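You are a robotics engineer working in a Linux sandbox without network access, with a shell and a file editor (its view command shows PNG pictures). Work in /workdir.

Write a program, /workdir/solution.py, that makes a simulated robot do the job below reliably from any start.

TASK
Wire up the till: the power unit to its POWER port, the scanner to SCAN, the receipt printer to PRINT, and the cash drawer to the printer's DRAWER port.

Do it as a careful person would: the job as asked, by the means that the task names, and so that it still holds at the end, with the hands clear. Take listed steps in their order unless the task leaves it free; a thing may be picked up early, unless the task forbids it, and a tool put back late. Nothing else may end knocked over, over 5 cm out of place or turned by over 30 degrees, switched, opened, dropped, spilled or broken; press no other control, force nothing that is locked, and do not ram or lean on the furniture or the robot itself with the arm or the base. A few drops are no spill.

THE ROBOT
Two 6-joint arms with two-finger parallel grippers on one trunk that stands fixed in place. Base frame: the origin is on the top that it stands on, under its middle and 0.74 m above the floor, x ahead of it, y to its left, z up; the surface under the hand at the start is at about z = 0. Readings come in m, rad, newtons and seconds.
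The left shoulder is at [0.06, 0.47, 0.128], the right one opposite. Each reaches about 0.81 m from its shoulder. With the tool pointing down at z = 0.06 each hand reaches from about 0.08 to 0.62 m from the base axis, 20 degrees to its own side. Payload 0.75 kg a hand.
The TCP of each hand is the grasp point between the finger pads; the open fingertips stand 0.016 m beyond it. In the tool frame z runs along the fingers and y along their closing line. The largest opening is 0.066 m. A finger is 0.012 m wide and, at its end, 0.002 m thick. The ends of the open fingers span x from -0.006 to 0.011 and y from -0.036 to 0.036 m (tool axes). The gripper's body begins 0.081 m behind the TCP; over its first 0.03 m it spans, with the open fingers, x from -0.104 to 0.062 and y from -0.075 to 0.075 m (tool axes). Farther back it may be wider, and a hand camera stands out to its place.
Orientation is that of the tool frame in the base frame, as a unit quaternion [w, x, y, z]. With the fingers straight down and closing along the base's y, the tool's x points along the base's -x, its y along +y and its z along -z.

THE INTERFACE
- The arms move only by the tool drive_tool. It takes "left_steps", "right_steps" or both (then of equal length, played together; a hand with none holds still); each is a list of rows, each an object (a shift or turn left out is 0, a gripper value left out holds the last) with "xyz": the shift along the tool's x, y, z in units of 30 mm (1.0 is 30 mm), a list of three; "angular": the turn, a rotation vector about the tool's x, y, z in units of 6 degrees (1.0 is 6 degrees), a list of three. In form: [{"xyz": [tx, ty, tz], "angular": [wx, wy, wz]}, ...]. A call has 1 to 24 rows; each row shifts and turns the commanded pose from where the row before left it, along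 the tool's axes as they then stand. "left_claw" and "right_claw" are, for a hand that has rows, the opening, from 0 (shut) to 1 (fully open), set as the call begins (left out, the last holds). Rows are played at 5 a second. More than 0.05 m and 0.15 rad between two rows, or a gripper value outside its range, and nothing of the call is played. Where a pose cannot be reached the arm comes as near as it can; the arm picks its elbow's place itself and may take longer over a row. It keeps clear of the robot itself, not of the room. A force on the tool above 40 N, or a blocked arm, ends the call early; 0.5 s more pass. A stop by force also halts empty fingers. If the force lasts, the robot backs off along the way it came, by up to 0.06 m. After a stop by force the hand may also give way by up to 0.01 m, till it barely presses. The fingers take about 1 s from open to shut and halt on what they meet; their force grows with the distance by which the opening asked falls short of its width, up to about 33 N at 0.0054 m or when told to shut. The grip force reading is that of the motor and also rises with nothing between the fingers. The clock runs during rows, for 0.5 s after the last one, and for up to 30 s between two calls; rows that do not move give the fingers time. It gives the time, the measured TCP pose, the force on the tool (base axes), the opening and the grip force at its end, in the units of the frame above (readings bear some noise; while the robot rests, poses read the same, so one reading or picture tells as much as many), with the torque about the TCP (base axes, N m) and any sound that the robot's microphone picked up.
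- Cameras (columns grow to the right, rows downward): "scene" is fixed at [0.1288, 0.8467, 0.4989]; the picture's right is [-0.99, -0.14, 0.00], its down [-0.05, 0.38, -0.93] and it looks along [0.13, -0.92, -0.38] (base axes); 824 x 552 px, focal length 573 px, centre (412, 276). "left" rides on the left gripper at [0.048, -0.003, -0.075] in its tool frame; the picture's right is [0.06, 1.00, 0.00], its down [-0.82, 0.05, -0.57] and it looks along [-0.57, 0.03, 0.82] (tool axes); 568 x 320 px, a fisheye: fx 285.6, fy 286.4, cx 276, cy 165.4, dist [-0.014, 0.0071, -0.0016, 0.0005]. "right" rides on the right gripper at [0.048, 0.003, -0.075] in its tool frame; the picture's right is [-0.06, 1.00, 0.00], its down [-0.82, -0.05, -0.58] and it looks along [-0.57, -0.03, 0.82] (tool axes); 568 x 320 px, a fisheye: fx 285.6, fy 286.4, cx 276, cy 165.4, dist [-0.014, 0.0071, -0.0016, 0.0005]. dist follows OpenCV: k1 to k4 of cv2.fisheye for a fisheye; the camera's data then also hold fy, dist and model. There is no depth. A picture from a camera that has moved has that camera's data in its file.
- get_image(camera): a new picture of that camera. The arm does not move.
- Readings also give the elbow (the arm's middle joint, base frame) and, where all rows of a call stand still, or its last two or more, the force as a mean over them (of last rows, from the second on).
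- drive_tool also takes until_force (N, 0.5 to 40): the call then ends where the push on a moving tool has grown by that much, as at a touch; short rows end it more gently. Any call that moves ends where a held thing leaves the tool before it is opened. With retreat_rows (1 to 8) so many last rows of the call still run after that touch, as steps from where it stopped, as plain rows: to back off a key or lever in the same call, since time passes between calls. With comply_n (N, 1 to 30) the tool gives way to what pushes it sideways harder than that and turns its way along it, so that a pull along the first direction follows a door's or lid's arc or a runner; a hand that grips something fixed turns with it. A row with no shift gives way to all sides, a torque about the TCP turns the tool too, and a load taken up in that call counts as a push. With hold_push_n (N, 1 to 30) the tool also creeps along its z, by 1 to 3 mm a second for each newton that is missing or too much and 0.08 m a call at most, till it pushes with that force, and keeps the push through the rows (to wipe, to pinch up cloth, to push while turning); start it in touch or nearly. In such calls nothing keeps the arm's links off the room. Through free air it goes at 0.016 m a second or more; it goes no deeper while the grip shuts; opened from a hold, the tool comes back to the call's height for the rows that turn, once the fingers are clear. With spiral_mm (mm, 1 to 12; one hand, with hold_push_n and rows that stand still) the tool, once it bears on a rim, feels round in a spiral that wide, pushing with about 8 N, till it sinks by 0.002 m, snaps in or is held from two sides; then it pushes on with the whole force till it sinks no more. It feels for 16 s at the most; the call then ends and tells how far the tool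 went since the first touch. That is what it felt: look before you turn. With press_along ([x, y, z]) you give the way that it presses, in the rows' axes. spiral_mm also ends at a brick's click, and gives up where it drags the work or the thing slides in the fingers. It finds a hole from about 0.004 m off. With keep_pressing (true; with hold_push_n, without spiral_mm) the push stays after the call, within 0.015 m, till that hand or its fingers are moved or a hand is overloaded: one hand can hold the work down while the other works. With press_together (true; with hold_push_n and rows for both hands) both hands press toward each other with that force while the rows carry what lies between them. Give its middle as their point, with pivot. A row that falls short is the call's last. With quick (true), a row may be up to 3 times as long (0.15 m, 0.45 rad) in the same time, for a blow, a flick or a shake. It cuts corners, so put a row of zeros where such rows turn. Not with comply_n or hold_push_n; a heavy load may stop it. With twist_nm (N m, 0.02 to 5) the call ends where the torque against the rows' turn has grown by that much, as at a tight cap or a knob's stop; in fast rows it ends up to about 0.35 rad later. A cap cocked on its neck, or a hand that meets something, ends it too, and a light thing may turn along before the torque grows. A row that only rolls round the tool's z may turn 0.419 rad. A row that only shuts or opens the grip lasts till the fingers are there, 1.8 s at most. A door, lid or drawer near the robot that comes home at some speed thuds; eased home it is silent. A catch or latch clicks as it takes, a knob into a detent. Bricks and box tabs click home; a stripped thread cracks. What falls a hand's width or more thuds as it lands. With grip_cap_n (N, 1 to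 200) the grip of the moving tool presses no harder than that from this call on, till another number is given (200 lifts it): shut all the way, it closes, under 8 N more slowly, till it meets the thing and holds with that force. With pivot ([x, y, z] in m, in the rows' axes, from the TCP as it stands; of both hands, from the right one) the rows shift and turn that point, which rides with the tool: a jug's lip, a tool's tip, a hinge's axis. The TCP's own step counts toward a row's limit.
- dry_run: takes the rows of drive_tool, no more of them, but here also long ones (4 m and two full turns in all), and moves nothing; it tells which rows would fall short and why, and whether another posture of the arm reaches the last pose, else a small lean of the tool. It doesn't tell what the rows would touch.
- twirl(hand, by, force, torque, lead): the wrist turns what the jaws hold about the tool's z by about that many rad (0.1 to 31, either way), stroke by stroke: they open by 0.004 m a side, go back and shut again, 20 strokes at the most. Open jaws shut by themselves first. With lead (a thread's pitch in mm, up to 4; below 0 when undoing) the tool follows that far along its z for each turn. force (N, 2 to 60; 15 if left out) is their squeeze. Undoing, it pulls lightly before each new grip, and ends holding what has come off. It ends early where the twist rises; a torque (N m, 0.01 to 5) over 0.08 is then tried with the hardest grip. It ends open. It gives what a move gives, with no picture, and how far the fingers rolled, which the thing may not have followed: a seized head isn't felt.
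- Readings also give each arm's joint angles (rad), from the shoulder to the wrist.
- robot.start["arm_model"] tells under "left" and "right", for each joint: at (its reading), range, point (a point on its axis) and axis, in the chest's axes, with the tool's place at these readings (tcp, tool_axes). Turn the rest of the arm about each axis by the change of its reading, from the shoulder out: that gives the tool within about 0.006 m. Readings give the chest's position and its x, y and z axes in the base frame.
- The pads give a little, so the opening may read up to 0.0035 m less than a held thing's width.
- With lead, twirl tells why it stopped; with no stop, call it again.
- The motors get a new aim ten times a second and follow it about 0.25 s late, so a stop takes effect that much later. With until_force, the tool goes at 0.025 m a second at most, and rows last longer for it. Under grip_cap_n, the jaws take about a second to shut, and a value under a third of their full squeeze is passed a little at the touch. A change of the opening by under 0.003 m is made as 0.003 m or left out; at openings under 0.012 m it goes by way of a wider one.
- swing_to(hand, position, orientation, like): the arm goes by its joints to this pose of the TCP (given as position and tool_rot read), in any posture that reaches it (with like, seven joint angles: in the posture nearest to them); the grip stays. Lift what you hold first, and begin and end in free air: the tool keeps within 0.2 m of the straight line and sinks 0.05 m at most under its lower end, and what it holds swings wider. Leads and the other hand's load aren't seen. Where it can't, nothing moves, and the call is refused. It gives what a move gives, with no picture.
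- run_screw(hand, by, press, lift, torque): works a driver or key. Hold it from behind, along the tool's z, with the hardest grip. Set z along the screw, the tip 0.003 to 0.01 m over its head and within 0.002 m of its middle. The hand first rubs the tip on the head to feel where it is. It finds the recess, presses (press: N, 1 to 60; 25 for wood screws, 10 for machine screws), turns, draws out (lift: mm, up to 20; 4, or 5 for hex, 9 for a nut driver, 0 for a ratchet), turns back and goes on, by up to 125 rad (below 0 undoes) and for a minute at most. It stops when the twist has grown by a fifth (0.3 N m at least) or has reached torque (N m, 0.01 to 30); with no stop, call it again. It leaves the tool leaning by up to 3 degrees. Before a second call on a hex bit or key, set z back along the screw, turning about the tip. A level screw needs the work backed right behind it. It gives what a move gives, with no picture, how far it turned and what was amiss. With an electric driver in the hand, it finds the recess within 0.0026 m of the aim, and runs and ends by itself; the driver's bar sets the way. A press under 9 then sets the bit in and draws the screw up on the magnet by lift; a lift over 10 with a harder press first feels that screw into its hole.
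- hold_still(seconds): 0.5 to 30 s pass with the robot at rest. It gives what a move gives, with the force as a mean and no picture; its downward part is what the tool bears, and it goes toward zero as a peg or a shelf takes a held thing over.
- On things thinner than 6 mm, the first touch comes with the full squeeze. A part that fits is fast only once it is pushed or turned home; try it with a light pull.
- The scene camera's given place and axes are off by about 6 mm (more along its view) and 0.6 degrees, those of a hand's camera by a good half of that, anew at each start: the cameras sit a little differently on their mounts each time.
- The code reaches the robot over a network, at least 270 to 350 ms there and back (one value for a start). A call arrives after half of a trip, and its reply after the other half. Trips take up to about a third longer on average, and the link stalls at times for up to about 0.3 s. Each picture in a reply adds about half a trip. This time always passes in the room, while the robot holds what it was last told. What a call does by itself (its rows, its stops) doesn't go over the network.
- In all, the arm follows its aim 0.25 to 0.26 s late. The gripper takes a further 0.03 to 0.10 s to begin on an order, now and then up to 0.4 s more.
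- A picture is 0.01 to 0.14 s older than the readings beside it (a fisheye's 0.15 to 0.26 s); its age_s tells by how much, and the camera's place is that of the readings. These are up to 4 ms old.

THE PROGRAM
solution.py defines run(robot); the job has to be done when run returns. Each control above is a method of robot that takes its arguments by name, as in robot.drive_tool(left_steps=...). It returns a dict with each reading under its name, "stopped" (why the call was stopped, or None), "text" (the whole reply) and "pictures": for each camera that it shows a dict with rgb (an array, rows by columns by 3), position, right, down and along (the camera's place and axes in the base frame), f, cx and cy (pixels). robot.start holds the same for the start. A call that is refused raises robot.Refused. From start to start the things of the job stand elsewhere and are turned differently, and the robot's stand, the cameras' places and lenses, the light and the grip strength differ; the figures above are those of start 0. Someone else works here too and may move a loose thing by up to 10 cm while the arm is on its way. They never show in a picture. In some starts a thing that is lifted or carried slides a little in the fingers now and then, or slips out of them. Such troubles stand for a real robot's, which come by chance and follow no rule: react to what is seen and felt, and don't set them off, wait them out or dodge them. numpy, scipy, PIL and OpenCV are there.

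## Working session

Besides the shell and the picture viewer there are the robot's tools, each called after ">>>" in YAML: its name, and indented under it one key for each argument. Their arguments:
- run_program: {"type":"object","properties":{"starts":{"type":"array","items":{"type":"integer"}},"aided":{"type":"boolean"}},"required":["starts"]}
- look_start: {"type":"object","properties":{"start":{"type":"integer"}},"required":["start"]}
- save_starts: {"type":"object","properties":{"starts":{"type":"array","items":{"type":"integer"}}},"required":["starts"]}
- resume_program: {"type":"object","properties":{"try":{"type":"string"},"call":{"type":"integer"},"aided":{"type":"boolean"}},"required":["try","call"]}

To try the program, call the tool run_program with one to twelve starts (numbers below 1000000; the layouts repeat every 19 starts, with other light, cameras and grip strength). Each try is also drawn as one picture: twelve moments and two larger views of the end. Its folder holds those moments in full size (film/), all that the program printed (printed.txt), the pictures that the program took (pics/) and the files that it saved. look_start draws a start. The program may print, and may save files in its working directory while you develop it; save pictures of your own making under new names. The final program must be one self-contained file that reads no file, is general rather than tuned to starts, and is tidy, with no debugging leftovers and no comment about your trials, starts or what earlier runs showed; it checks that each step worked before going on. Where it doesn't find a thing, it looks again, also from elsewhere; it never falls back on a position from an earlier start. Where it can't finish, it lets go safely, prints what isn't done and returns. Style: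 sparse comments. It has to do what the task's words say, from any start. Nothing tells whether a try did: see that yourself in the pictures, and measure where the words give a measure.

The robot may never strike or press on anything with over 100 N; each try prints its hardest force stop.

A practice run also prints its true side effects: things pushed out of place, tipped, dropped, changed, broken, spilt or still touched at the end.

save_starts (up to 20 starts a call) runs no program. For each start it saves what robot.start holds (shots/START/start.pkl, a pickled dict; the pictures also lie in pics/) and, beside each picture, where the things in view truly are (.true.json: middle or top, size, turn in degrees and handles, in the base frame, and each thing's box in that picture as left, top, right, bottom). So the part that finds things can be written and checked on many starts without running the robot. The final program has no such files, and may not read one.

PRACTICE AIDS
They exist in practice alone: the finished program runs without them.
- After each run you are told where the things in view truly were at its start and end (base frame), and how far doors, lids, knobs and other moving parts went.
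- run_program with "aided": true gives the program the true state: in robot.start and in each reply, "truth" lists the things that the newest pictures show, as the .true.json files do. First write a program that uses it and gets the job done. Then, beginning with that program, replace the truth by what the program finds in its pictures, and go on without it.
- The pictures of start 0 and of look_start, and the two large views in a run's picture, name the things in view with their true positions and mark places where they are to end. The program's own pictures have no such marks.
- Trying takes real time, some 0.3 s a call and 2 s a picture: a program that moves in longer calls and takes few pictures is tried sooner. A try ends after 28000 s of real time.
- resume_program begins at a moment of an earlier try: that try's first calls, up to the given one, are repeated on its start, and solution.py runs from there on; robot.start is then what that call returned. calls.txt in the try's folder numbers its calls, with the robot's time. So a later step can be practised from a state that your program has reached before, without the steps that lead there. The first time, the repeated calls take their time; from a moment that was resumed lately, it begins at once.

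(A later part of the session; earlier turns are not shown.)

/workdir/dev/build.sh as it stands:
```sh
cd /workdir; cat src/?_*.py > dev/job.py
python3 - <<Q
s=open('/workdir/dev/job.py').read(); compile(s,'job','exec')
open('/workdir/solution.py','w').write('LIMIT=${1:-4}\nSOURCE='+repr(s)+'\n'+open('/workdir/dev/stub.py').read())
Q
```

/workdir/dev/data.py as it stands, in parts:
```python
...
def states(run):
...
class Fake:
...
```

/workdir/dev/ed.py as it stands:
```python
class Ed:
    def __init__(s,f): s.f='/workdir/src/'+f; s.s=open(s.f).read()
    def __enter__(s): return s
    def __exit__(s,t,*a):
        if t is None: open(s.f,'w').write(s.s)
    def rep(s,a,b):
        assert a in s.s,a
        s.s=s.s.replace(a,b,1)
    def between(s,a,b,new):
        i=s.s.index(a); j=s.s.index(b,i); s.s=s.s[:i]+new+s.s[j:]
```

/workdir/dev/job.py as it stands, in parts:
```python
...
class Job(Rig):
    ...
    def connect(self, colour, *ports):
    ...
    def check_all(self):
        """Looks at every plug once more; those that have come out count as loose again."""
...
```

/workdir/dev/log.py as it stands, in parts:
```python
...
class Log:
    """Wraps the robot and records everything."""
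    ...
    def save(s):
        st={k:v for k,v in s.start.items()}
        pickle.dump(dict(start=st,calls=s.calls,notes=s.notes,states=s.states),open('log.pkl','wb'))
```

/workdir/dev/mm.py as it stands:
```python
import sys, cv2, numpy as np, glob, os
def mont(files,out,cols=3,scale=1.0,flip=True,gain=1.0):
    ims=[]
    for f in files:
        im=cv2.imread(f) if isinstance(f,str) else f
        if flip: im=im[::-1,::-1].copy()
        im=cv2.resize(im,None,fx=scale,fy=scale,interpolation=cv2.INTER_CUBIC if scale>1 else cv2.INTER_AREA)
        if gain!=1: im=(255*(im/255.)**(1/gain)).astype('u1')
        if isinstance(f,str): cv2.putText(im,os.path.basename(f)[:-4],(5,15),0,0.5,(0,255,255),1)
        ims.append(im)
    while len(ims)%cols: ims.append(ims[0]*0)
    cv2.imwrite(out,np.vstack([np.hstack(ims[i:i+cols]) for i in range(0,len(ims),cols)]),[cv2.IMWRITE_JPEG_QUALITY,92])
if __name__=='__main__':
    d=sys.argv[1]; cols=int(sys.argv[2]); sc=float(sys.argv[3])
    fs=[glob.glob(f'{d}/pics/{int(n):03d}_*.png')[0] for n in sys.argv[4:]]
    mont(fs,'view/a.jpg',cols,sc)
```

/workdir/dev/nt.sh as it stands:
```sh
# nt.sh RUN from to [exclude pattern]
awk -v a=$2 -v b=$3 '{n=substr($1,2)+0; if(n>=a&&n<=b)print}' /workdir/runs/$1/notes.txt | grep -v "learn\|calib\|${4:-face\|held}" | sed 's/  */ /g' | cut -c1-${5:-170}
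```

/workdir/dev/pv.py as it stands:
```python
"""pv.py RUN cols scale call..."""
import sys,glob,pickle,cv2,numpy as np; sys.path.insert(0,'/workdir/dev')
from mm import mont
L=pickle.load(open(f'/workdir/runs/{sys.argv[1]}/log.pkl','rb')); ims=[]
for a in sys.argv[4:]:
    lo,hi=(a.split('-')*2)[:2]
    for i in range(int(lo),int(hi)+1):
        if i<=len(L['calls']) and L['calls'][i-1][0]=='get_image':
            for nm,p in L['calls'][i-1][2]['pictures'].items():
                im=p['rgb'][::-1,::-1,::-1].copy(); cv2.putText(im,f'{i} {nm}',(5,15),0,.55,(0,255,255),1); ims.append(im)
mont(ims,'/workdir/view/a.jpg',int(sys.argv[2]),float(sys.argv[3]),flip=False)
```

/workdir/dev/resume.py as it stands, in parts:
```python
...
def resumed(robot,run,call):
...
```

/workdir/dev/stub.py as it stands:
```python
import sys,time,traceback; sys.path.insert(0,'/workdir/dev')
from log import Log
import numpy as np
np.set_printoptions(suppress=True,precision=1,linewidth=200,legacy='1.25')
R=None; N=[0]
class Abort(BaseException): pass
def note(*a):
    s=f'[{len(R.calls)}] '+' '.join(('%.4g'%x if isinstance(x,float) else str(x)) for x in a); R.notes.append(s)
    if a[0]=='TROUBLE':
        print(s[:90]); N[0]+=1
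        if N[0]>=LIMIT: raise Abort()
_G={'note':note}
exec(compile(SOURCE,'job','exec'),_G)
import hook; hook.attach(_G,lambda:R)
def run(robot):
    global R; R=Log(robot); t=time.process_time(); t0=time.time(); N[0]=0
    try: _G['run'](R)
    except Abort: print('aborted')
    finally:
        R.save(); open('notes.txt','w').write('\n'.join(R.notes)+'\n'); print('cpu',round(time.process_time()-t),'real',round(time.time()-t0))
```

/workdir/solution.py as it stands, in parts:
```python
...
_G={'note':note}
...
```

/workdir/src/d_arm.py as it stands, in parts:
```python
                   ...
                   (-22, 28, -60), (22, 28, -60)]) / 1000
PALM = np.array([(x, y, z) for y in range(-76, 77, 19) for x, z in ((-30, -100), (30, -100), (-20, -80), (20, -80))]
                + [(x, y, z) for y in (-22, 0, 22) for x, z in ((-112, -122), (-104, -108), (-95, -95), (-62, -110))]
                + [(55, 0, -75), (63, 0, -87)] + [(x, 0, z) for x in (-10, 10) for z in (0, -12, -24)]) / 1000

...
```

View /workdir/view/a.jpg

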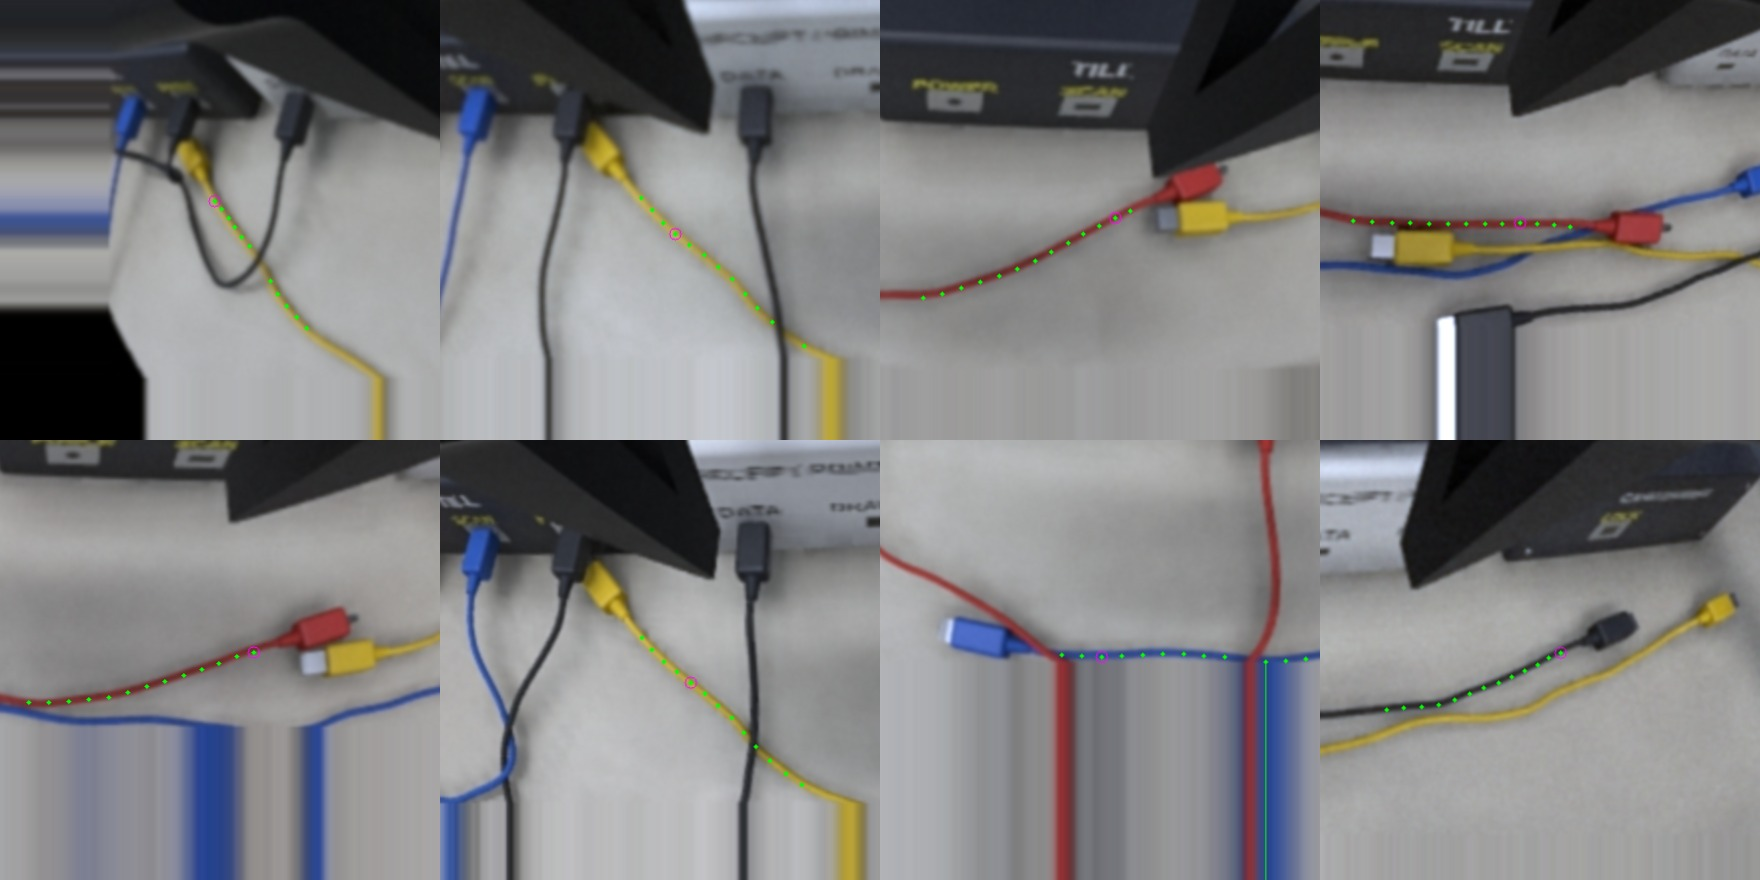

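```bash
cd /workdir/dev; python3 - <<'E'
from ed import Ed
with Ed('d_arm.py') as e:
    e.rep("""(-20, -80), (20, -80))]
""","""(-20, -80), (20, -80))]
                + [(x, y, -80) for y in (-76, 76) for x in (-10, 0, 10)]
""")
E
cd ..; sh dev/build.sh 7; cd dev; python3 dbg2.py 023_start53:178:black:PRINTER 023_start53:353:yellow:LOCK; cat log.py; cat > stubr.py <<'E'
# resumed variant
_run=run
def run(robot):
    global R
    import resume,data,pickle
    name,call=RESUME
    R=Log(robot); N[0]=0
    old=resume.resumed(robot,name,call); job=_G['Job'](data.Fake(data.states(name)['start'])); job.robot=R
    job.row,job.seated=old.row,dict(old.seated)
    for a,b in zip(job.arms,old.arms):
        a.__dict__.update(b.__dict__); a.held=None
        if b in old.whites: job.whites[a]=old.whites[b]
    job.seated.update(SEATED)
    try:
        for lead in _G['LEADS']: job.connect(*lead)
        job.check_all(); print(job.seated)
    except Abort: print('aborted')
    finally: R.save(); open('notes.txt','w').write('\n'.join(R.notes)+'\n')
E
cat > rb.sh <<'E'
# rb.sh RUN CALL [seated dict] [limit]
cd /workdir; sh dev/build.sh ${4:-5}; (echo "RESUME=('$1',$2); SEATED=${3:-dict()}"; cat dev/stubr.py) >> solution.py
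E
sh rb.sh 024_start58 282 "dict(LOCK='yellow')"; head -3 ../runs/024_start58/calls.txt; sed -n 280,284p ../runs/024_start58/calls.txt | cut -c1-100
```

```text
1 023_start53:178:black:PRINTER [  320.1  -289.3     6.9     0.      0.  -1432.9] direct 1.0 aside 1.0 0.1
  pinch 0.04 [ 315.5 -249.6    2. ] -87.1 [-87.1  10.    8. ] 0.4
1 023_start53:353:yellow:LOCK [  313.8  -401.7     3.4     0.      0.  -1408.8] direct 1.0 aside 1.0 0.2
  pinch 0.04 [ 307.3 -362.2    2. ] -80.72 [-60.7  10.    0. ] 0.3
import pickle
class Log:
    """Wraps the robot and records everything."""
    def __init__(s,robot): s._r=robot; s.start=robot.start; s.Refused=robot.Refused; s.calls=[]; s.notes=[]; s.states={}
    def __getattr__(s,n):
        f=getattr(s._r,n)
        def g(**k):
            r=f(**k); c=dict(r)
            if 'pictures' in c: c['pictures']={a:dict(b) for a,b in c['pictures'].items()}
            s.calls.append((n,k,c)); return r
        return g
    def save(s):
        st={k:v for k,v in s.start.items()}
        pickle.dump(dict(start=st,calls=s.calls,notes=s.notes,states=s.states),open('log.pkl','wb'))
1 2.9 s drive_tool
2 5.5 s drive_tool
3 5.8 s get_image
280 470.8 s drive_tool
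281 472.2 s drive_tool
282 472.5 s get_image
283 474.9 s drive_tool
284 475.2 s get_image
```

>>> resume_program:
  try: "024_start58"
  call: 282
  aided: true

```text
start 58: the program ran to its end; ended at 589 s after 70 calls; force stops 0; side effects: none; picture: runs/026_start58/film.png
truly, at the start (base frame, m): red lead middle [0.331, 0.063, 0.003]; red plug middle [0.344, 0.287, 0.008], turned -3.0 degrees; red plug middle [0.318, -0.161, 0.008], turned 177.0 degrees; yellow lead middle [0.322, -0.25, 0.003]; yellow plug middle [0.339, -0.025, 0.008], turned -4.0 degrees; yellow plug middle [0.304, -0.475, 0.008], turned 176.0 degrees; blue lead middle [0.202, 0.151, 0.003]; blue plug middle [0.259, 0.368, 0.008], turned -15.0 degrees; blue plug middle [0.145, -0.066, 0.008], turned 165.0 degrees; black lead middle [0.205, -0.109, 0.003]; black plug middle [0.171, 0.113, 0.008], turned 10.0 degrees; black plug middle [0.237, -0.331, 0.008], turned -172.0 degrees
truly, at the end (base frame, m): red lead middle [0.264, 0.259, 0.013]; red plug middle [0.367, 0.385, 0.032], turned -90.0 degrees; red plug middle [0.367, 0.145, 0.032], turned -90.0 degrees; yellow lead middle [0.252, -0.23, 0.014]; yellow plug middle [0.369, -0.168, 0.033], turned -90.0 degrees; yellow plug middle [0.369, -0.3, 0.032], turned -90.0 degrees; blue lead middle [0.27, 0.139, 0.014]; blue plug middle [0.367, 0.27, 0.032], turned -89.0 degrees; blue plug middle [0.366, 0.074, 0.032], turned -86.0 degrees; black lead middle [0.304, -0.056, 0.02]; black plug middle [0.367, 0.005, 0.032], turned -89.0 degrees; black plug middle [0.366, -0.103, 0.032], turned -86.0 degrees
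{'OUT': 'red', 'SCANNER': 'blue', 'POWER': 'red', 'SCAN': 'blue', 'PRINT': 'black', 'PRINTER': 'black', 'DRAWER': 'yellow', 'LOCK': 'yellow'}
```

```bash
cd /workdir/dev; sh nt.sh 026_start58 0 100 'face\|held\|tip\|press'; python3 pv.py 026_start58 4 .8 1-34
```

```text
[2] options [(16.7, 'l', [0.341, 0.011], 51, 'DRAWER'), (14.1, 'r', [0.341, 0.011], 51, 'DRAWER')]
[4] grasp yellow DRAWER right [341.5 11.7 6.9] 47.27 inf None
[4] detour inf
[6] pinch 1.2 0.06 [302.8 -34. 2. ] 52.27 [52.3 10. 0. ]
[8] pull [296.3 -41.7 7.5] 49.77
[11] descent [-0.3 -1. 0.1] [-0.7 0.6 0.9]
[12] gap 0.0022
[14] gap 0.0022
[18] options [(14.7, 'l', [0.303, -0.04], 48, 'DRAWER'), (5.7, 'r', [0.303, -0.04], 48, 'DRAWER')]
[20] grasp yellow DRAWER right [303.5 -39.3 3.2] 43.1 2.758 [43.1 32. 0. ]
[23] hover [ 0.9 -0.9 3.4 -1.8 -30.2 -9.2] 1
[26] descent [-0.1 -1.2 0.4] [-1.4 -3.1 2.1]
[27] gap 0.0158
[29] hold 34 0 0.0158
[48] home DRAWER [ 0.3 0. -0.5 0.7 19.1 -4.3] 65 0.9701
[53] home OUT [-0.2 -0.1 -0.3 0. 14.2 -2.8] 68 1
[55] home SCANNER [-0.4 0.1 -0.6 -0.1 10.6 8.9] 69 1
[57] home POWER [-0.5 0. -0.3 -0.7 11.2 2. ] 68 1
[59] home SCAN [-0.9 -1.4 -0.2 -0.3 11.1 64.8] 69 1
[64] home PRINT [-0.1 -0.5 -0.1 0.2 2.7 13.8] 42 0.6269
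[66] home PRINTER [-1.1 -1.5 -0.2 -1.9 15.1 49. ] 53 0.791
[68] home DRAWER [ 0.3 -0.1 -0.5 0.9 25.6 1.4] 67 1
[70] home LOCK [-0. 0. -0.2 0.2 13.5 0.8] 65 0.9701
```

View /workdir/view/a.jpg

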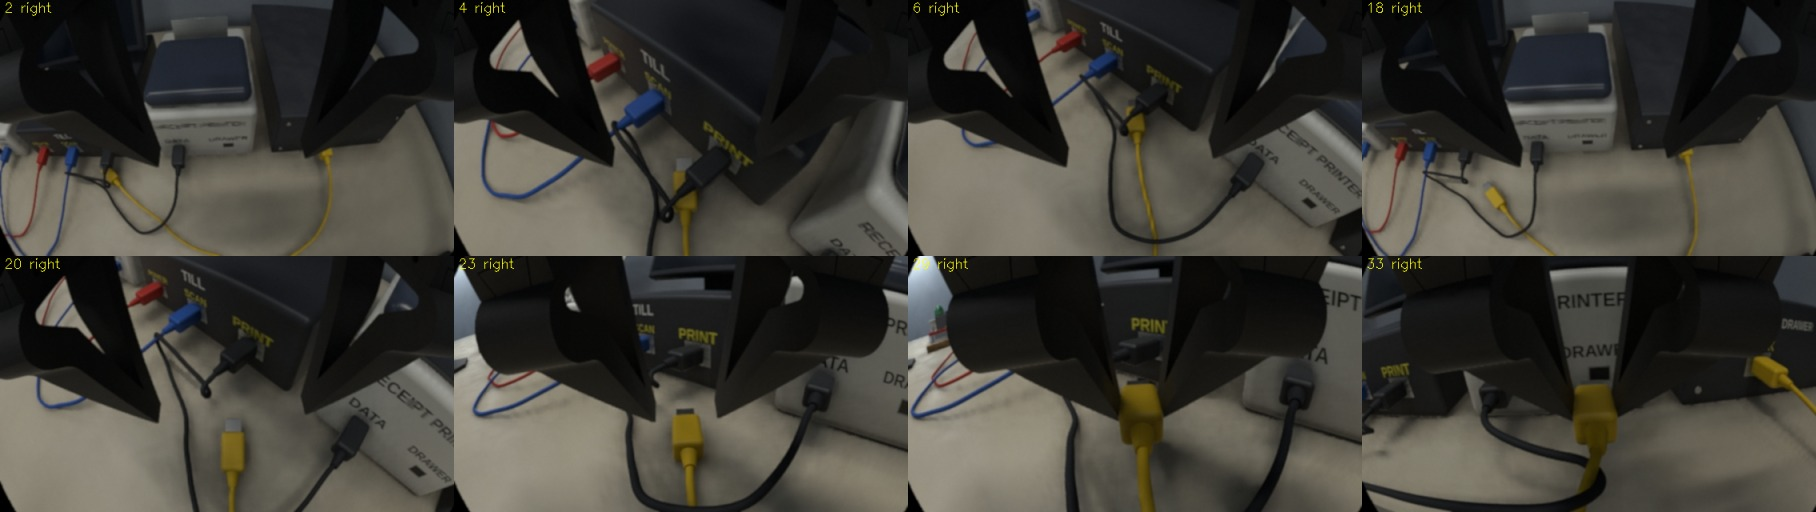

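View /workdir/runs/026_start58/film.png

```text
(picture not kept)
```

```bash
cd /workdir; rm -rf runs/026*/pics runs/015* runs/016* runs/024_start60/log.pkl; sh dev/build.sh 7
```

```text
(no output)
```

>>> run_program:
  starts: [65,66,67,68,69,70,71,72,79]
  aided: true

```text
start 65: the program ran to its end; ended at 590 s after 339 calls; force stops 0; side effects: none; picture: runs/027_start65/film.png
truly, at the start (base frame, m): red lead middle [0.33, 0.148, 0.003]; red plug middle [0.311, 0.371, 0.008], turned 5.0 degrees; red plug middle [0.349, -0.075, 0.008], turned -175.0 degrees; yellow lead middle [0.287, -0.169, 0.003]; yellow plug middle [0.28, 0.057, 0.008], turned 2.0 degrees; yellow plug middle [0.294, -0.395, 0.008], turned -178.0 degrees; blue lead middle [0.25, 0.025, 0.003]; blue plug middle [0.203, 0.244, 0.008], turned 12.0 degrees; blue plug middle [0.297, -0.194, 0.008], turned -168.0 degrees; black lead middle [0.185, -0.11, 0.003]; black plug middle [0.179, 0.114, 0.008], turned 2.0 degrees; black plug middle [0.191, -0.334, 0.008], turned -178.0 degrees
truly, at the end (base frame, m): red lead middle [0.263, 0.26, 0.014]; red plug middle [0.367, 0.385, 0.032], turned -90.0 degrees; red plug middle [0.367, 0.145, 0.032], turned -90.0 degrees; yellow lead middle [0.251, -0.244, 0.015]; yellow plug middle [0.369, -0.168, 0.033], turned -90.0 degrees; yellow plug middle [0.369, -0.3, 0.032], turned -90.0 degrees; blue lead middle [0.255, 0.168, 0.016]; blue plug middle [0.367, 0.27, 0.032], turned -90.0 degrees; blue plug middle [0.367, 0.075, 0.032], turned -90.0 degrees; black lead middle [0.251, -0.058, 0.016]; black plug middle [0.366, 0.004, 0.032], turned -87.0 degrees; black plug middle [0.367, -0.102, 0.032],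 turned -90.0 degrees; front fence middle [0.338, 0.594, 0.029], turned 0.0 degrees; price ticket middle [0.213, 0.66, 0.03], turned -90.0 degrees; price ticket middle [0.263, 0.66, 0.03], turned -90.0 degrees; lane divider middle [0.368, 0.642, 0.038], turned -90.0 degrees
All four leads are plugged in.
cpu 38 real 795

start 66: the program ran to its end; ended at 737 s after 418 calls; force stops 0; side effects: none; picture: runs/027_start66/film.png
truly, at the start (base frame, m): red lead middle [0.244, 0.197, 0.003]; red plug middle [0.206, 0.418, 0.008], turned 10.0 degrees; red plug middle [0.282, -0.024, 0.008], turned -170.0 degrees; yellow lead middle [0.235, -0.209, 0.003]; yellow plug middle [0.187, 0.011, 0.008], turned 18.0 degrees; yellow plug middle [0.259, -0.434, 0.008], turned -178.0 degrees; blue lead middle [0.242, 0.012, 0.003]; blue plug middle [0.218, 0.235, 0.008], turned 5.0 degrees; blue plug middle [0.267, -0.211, 0.008], turned -173.0 degrees; black lead middle [0.241, -0.117, 0.003]; black plug middle [0.209, 0.105, 0.008], turned 8.0 degrees; black plug middle [0.273, -0.338, 0.008], turned -170.0 degrees
truly, at the end (base frame, m): red lead middle [0.215, 0.256, 0.013]; red plug middle [0.317, 0.385, 0.032], turned -90.0 degrees; red plug middle [0.317, 0.145, 0.031], turned -90.0 degrees; yellow lead middle [0.201, -0.243, 0.016]; yellow plug middle [0.319, -0.168, 0.033], turned -90.0 degrees; yellow plug middle [0.319, -0.3, 0.032], turned -90.0 degrees; blue lead middle [0.208, 0.158, 0.014]; blue plug middle [0.317, 0.27, 0.032], turned -89.0 degrees; blue plug middle [0.317, 0.075, 0.032], turned -89.0 degrees; black lead middle [0.249, -0.024, 0.015]; black plug middle [0.317, 0.006, 0.033], turned -91.0 degrees; black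 plug middle [0.317, -0.102, 0.032], turned -89.0 degrees; front fence middle [0.288, 0.594, 0.029], turned 0.0 degrees; lane divider middle [0.318, 0.642, 0.038], turned -90.0 degrees; fittings block middle [0.288, 0.642, 0.01], turned -90.0 degrees; lane divider middle [0.318, 0.69, 0.038], turned -90.0 degrees
[207] TROUBLE the fingers do not hold the plug alone and squarely
[258] TROUBLE the fingers missed the plug
[276] TROUBLE stopped in row 2 (right hand): the held thing left the tool; the commanded p
All four leads are plugged in.
cpu 41 real 989

start 67: the program ran to its end; ended at 790 s after 434 calls; force stops 1, the hardest at 42 N; side effects: none; picture: runs/027_start67/film.png
truly, at the start (base frame, m): red lead middle [0.323, 0.064, 0.003]; red plug middle [0.306, 0.288, 0.008], turned 4.0 degrees; red plug middle [0.34, -0.16, 0.008], turned -176.0 degrees; yellow lead middle [0.267, -0.075, 0.003]; yellow plug middle [0.289, 0.15, 0.008], turned -5.0 degrees; yellow plug middle [0.246, -0.3, 0.008], turned 175.0 degrees; blue lead middle [0.191, 0.011, 0.003]; blue plug middle [0.147, 0.23, 0.008], turned 11.0 degrees; blue plug middle [0.236, -0.209, 0.008], turned -169.0 degrees; black lead middle [0.109, -0.02, 0.003]; black plug middle [0.05, 0.196, 0.008], turned 15.0 degrees; black plug middle [0.168, -0.236, 0.008], turned -165.0 degrees
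truly, at the end (base frame, m): red lead middle [0.263, 0.259, 0.014]; red plug middle [0.367, 0.385, 0.032], turned -90.0 degrees; red plug middle [0.367, 0.145, 0.032], turned -90.0 degrees; yellow lead middle [0.251, -0.243, 0.015]; yellow plug middle [0.369, -0.168, 0.032], turned -90.0 degrees; yellow plug middle [0.369, -0.3, 0.032], turned -90.0 degrees; blue lead middle [0.257, 0.163, 0.017]; blue plug middle [0.367, 0.27, 0.032], turned -90.0 degrees; blue plug middle [0.367, 0.075, 0.032], turned -90.0 degrees; black lead middle [0.251, -0.054, 0.015]; black plug middle [0.366, 0.005, 0.033], turned -90.0 degrees; black plug middle [0.367, -0.102, 0.032], turned -89.0 degrees; front fence middle [0.338, 0.594, 0.029], turned 0.0 degrees; price ticket middle [0.213, 0.66, 0.03], turned -90.0 degrees; price ticket middle [0.263, 0.66, 0.03], turned -90.0 degrees; lane divider middle [0.368, 0.642, 0.038], turned -90.0 degrees
[131] TROUBLE stopped in row 9 (left hand): the force on the tool passed its limit at 42 N
[141] TROUBLE no plug is home in SCANNER
All four leads are plugged in.
cpu 54 real 1028

start 68: the program ran to its end; ended at 604 s after 340 calls; force stops 0; side effects: none; picture: runs/027_start68/film.png
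truly, at the start (base frame, m): red lead middle [0.331, 0.162, 0.003]; red plug middle [0.341, 0.386, 0.008], turned -3.0 degrees; red plug middle [0.32, -0.062, 0.008], turned 177.0 degrees; yellow lead middle [0.284, -0.113, 0.003]; yellow plug middle [0.288, 0.109, 0.008], turned 7.0 degrees; yellow plug middle [0.289, -0.333, 0.008], turned -166.0 degrees; blue lead middle [0.224, 0.097, 0.003]; blue plug middle [0.288, 0.312, 0.008], turned -16.0 degrees; blue plug middle [0.161, -0.117, 0.008], turned 163.0 degrees; black lead middle [0.271, 0.009, 0.005]; black plug middle [0.216, 0.226, 0.008], turned 20.0 degrees; black plug middle [0.302, -0.212, 0.008], turned -177.0 degrees
truly, at the end (base frame, m): red lead middle [0.263, 0.26, 0.014]; red plug middle [0.367, 0.385, 0.032], turned -90.0 degrees; red plug middle [0.367, 0.145, 0.032], turned -90.0 degrees; yellow lead middle [0.252, -0.225, 0.014]; yellow plug middle [0.369, -0.168, 0.032], turned -90.0 degrees; yellow plug middle [0.369, -0.3, 0.032], turned -91.0 degrees; blue lead middle [0.285, 0.119, 0.02]; blue plug middle [0.366, 0.269, 0.032], turned -87.0 degrees; blue plug middle [0.366, 0.073, 0.032], turned -86.0 degrees; black lead middle [0.266, -0.073, 0.016]; black plug middle [0.367, 0.005, 0.032], turned -91.0 degrees; black plug middle [0.367, -0.102, 0.032], turned -89.0 degrees
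All four leads are plugged in.
cpu 35 real 896

start 69: the program ran to its end; ended at 748 s after 404 calls; force stops 0; side effects: none; picture: runs/027_start69/film.png
truly, at the start (base frame, m): red lead middle [0.339, 0.041, 0.003]; red plug middle [0.323, 0.264, 0.008], turned 4.0 degrees; red plug middle [0.354, -0.183, 0.008], turned -178.0 degrees; yellow lead middle [0.336, -0.217, 0.003]; yellow plug middle [0.327, 0.009, 0.008], turned 0.0 degrees; yellow plug middle [0.352, -0.443, 0.008], turned -177.0 degrees; blue lead middle [0.238, 0.119, 0.003]; blue plug middle [0.249, 0.343, 0.008], turned -3.0 degrees; blue plug middle [0.229, -0.105, 0.008], turned 177.0 degrees; black lead middle [0.172, -0.076, 0.003]; black plug middle [0.164, 0.147, 0.008], turned 2.0 degrees; black plug middle [0.179, -0.3, 0.008], turned -178.0 degrees
truly, at the end (base frame, m): red lead middle [0.263, 0.258, 0.014]; red plug middle [0.367, 0.385, 0.032], turned -90.0 degrees; red plug middle [0.367, 0.145, 0.032], turned -90.0 degrees; yellow lead middle [0.251, -0.239, 0.014]; yellow plug middle [0.369, -0.168, 0.032], turned -91.0 degrees; yellow plug middle [0.369, -0.3, 0.033], turned -90.0 degrees; blue lead middle [0.255, 0.171, 0.015]; blue plug middle [0.367, 0.27, 0.032], turned -90.0 degrees; blue plug middle [0.367, 0.075, 0.032], turned -90.0 degrees; black lead middle [0.275, -0.087, 0.013]; black plug middle [0.367, 0.005, 0.032], turned -90.0 degrees; black plug middle [0.367, -0.103, 0.032], turned -89.0 degrees; front fence middle [0.338, 0.594, 0.029], turned 0.0 degrees; price ticket middle [0.213, 0.66, 0.03], turned -90.0 degrees; price ticket middle [0.263, 0.66, 0.03], turned -90.0 degrees; lane divider middle [0.368,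 0.642, 0.038], turned -90.0 degrees
[278] TROUBLE the fingers do not hold the plug alone and squarely
All four leads are plugged in.
cpu 44 real 968

start 70: the program ran to its end; ended at 612 s after 337 calls; force stops 0; side effects: none; picture: runs/027_start70/film.png
truly, at the start (base frame, m): red lead middle [0.326, 0.162, 0.004]; red plug middle [0.35, 0.386, 0.008], turned -8.0 degrees; red plug middle [0.3, -0.061, 0.011], turned 171.0 degrees; yellow lead middle [0.264, -0.127, 0.004]; yellow plug middle [0.304, 0.095, 0.008], turned -15.0 degrees; yellow plug middle [0.252, -0.352, 0.008], turned -179.0 degrees; blue lead middle [0.283, 0.094, 0.003]; blue plug middle [0.257, 0.316, 0.008], turned 7.0 degrees; blue plug middle [0.313, -0.128, 0.008], turned -174.0 degrees; black lead middle [0.269, -0.159, 0.004]; black plug middle [0.245, 0.064, 0.008], turned 6.0 degrees; black plug middle [0.301, -0.38, 0.008], turned -173.0 degrees
truly, at the end (base frame, m): red lead middle [0.267, 0.246, 0.013]; red plug middle [0.366, 0.385, 0.032], turned -90.0 degrees; red plug middle [0.367, 0.145, 0.032], turned -89.0 degrees; yellow lead middle [0.25, -0.234, 0.015]; yellow plug middle [0.369, -0.168, 0.033], turned -90.0 degrees; yellow plug middle [0.369, -0.3, 0.032], turned -90.0 degrees; blue lead middle [0.256, 0.168, 0.012]; blue plug middle [0.367, 0.27, 0.032], turned -90.0 degrees; blue plug middle [0.367, 0.075, 0.032], turned -90.0 degrees; black lead middle [0.251, -0.054, 0.015]; black plug middle [0.367, 0.005, 0.032], turned -91.0 degrees; black plug middle [0.367, -0.102, 0.032], turned -89.0 degrees
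All four leads are plugged in.
cpu 38 real 859

start 71: the program ran to its end; ended at 657 s after 372 calls; force stops 0; side effects: none; picture: runs/027_start71/film.png
truly, at the start (base frame, m): red lead middle [0.314, 0.227, 0.003]; red plug middle [0.314, 0.452, 0.008], turned -1.0 degrees; red plug middle [0.308, 0.003, 0.008], turned 173.0 degrees; yellow lead middle [0.247, -0.18, 0.003]; yellow plug middle [0.251, 0.046, 0.008], turned -1.0 degrees; yellow plug middle [0.243, -0.406, 0.008], turned 179.0 degrees; blue lead middle [0.305, 0.102, 0.003]; blue plug middle [0.266, 0.323, 0.008], turned 10.0 degrees; blue plug middle [0.348, -0.118, 0.008], turned -169.0 degrees; black lead middle [0.119, -0.025, 0.003]; black plug middle [0.145, 0.197, 0.008], turned -7.0 degrees; black plug middle [0.092, -0.248, 0.008], turned 173.0 degrees
truly, at the end (base frame, m): red lead middle [0.263, 0.261, 0.016]; red plug middle [0.367, 0.385, 0.032], turned -90.0 degrees; red plug middle [0.367, 0.145, 0.032], turned -90.0 degrees; yellow lead middle [0.251, -0.244, 0.015]; yellow plug middle [0.369, -0.168, 0.032], turned -90.0 degrees; yellow plug middle [0.369, -0.3, 0.032], turned -90.0 degrees; blue lead middle [0.255, 0.167, 0.014]; blue plug middle [0.367, 0.27, 0.032], turned -89.0 degrees; blue plug middle [0.367, 0.075, 0.033], turned -90.0 degrees; black lead middle [0.251, -0.054, 0.014]; black plug middle [0.367, 0.005, 0.032], turned -89.0 degrees; black plug middle [0.367, -0.102, 0.032], turned -90.0 degrees; front fence middle [0.338, 0.594, 0.029], turned 0.0 degrees; lane divider middle [0.368, 0.642, 0.038], turned -90.0 degrees; fittings block middle [0.338, 0.642, 0.01], turned -90.0 degrees
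[233] TROUBLE the fingers do not hold the plug alone and squarely
All four leads are plugged in.
cpu 43 real 842

start 72: the program ran to its end; ended at 784 s after 427 calls; force stops 0; side effects: none; picture: runs/027_start72/film.png
truly, at the start (base frame, m): red lead middle [0.329, 0.056, 0.003]; red plug middle [0.308, 0.28, 0.008], turned 5.0 degrees; red plug middle [0.349, -0.167, 0.008], turned -175.0 degrees; yellow lead middle [0.291, -0.181, 0.003]; yellow plug middle [0.26, 0.043, 0.008], turned 9.0 degrees; yellow plug middle [0.322, -0.405, 0.008], turned -172.0 degrees; blue lead middle [0.249, 0.041, 0.003]; blue plug middle [0.27, 0.263, 0.008], turned -5.0 degrees; blue plug middle [0.232, -0.183, 0.008], turned 175.0 degrees; black lead middle [0.292, -0.069, 0.003]; black plug middle [0.24, 0.148, 0.008], turned 21.0 degrees; black plug middle [0.324, -0.291, 0.008], turned -172.0 degrees
truly, at the end (base frame, m): red lead middle [0.262, 0.26, 0.014]; red plug middle [0.366, 0.385, 0.032], turned -90.0 degrees; red plug middle [0.367, 0.145, 0.032], turned -90.0 degrees; yellow lead middle [0.252, -0.229, 0.014]; yellow plug middle [0.369, -0.168, 0.032], turned -90.0 degrees; yellow plug middle [0.369, -0.3, 0.032], turned -90.0 degrees; blue lead middle [0.282, 0.126, 0.016]; blue plug middle [0.367, 0.27, 0.032], turned -89.0 degrees; blue plug middle [0.367, 0.075, 0.032], turned -88.0 degrees; black lead middle [0.271, -0.068, 0.015]; black plug middle [0.367, 0.005, 0.032], turned -91.0 degrees; black plug middle [0.367, -0.102, 0.032], turned -89.0 degrees; front fence middle [0.338, 0.594, 0.029], turned 0.0 degrees; lane divider middle [0.368, 0.642, 0.038], turned -90.0 degrees; fittings block middle [0.338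, 0.642, 0.01], turned -90.0 degrees; lane divider middle [0.368, 0.69, 0.038], turned -90.0 degrees
[293] TROUBLE the fingers do not hold the plug alone and squarely
[339] TROUBLE the fingers do not hold the plug alone and squarely
All four leads are plugged in.
cpu 58 real 1091

start 79: the program ran to its end; ended at 748 s after 474 calls; force stops 0; side effects: none; picture: runs/027_start79/film.png
truly, at the start (base frame, m): red lead middle [0.236, 0.061, 0.003]; red plug middle [0.255, 0.284, 0.008], turned -5.0 degrees; red plug middle [0.216, -0.163, 0.008], turned 175.0 degrees; yellow lead middle [0.154, -0.087, 0.003]; yellow plug middle [0.163, 0.139, 0.008], turned -2.0 degrees; yellow plug middle [0.145, -0.312, 0.008], turned 178.0 degrees; blue lead middle [0.111, 0.109, 0.003]; blue plug middle [0.153, 0.329, 0.008], turned -12.0 degrees; blue plug middle [0.082, -0.112, 0.008], turned 174.0 degrees; black lead middle [0.043, -0.118, 0.003]; black plug middle [0.075, 0.104, 0.008], turned -8.0 degrees; black plug middle [0.012, -0.34, 0.008], turned 172.0 degrees
truly, at the end (base frame, m): red lead middle [0.178, 0.244, 0.024]; red plug middle [0.266, 0.385, 0.032], turned -90.0 degrees; red plug middle [0.267, 0.145, 0.032], turned -90.0 degrees; yellow lead middle [0.171, -0.139, 0.008]; yellow plug middle [0.162, 0.083, 0.008], turned -2.0 degrees; yellow plug middle [0.268, -0.3, 0.032], turned -90.0 degrees; blue lead middle [0.154, 0.172, 0.015]; blue plug middle [0.266, 0.27, 0.032], turned -90.0 degrees; blue plug middle [0.267, 0.075, 0.032], turned -91.0 degrees; black lead middle [0.151, -0.048, 0.014]; black plug middle [0.267, 0.005, 0.032], turned -91.0 degrees; black plug middle [0.267, -0.102, 0.032], turned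 -89.0 degrees; front fence middle [0.238, 0.594, 0.029], turned 0.0 degrees; lane divider middle [0.268, 0.642, 0.038], turned -90.0 degrees; fittings block middle [0.238, 0.642, 0.01], turned -90.0 degrees; price ticket middle [0.163, 0.66, 0.03], turned -90.0 degrees
[398] TROUBLE no plug is home in LOCK
[411] TROUBLE the fingers do not hold the plug alone and squarely
[426] TROUBLE the plug has moved
[438] TROUBLE the plug has moved
[450] TROUBLE the plug has moved
[462] TROUBLE the plug has moved
[474] TROUBLE the plug has moved
aborted
cpu 63 real 1030
```

```bash
cd /workdir; ls; ls runs; du -sh runs; wc -l src/*.py; cat dev/build.sh
```

```text
dev
pics
runs
shots
solution.py
src
start0
view
017_start38
017_start39
017_start40
017_start41
017_start42
017_start43
017_start44
017_start45
023_start46
023_start47
023_start48
023_start49
023_start50
023_start51
023_start52
023_start53
024_start54
024_start55
024_start56
024_start57
024_start58
024_start59
024_start60
024_start61
024_start62
024_start63
024_start64
026_start58
027_start65
027_start66
027_start67
027_start68
027_start69
027_start70
027_start71
027_start72
027_start79
2.2G	runs
   91 src/a_geom.py
  191 src/b_face.py
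  209 src/c_plug.py
  125 src/d_arm.py
  240 src/e_rig.py
  588 src/f_job.py
 1444 total
cd /workdir; cat src/?_*.py > dev/job.py
python3 - <<Q
s=open('/workdir/dev/job.py').read(); compile(s,'job','exec')
open('/workdir/solution.py','w').write('LIMIT=${1:-4}\nSOURCE='+repr(s)+'\n'+open('/workdir/dev/stub.py').read())
Q
```

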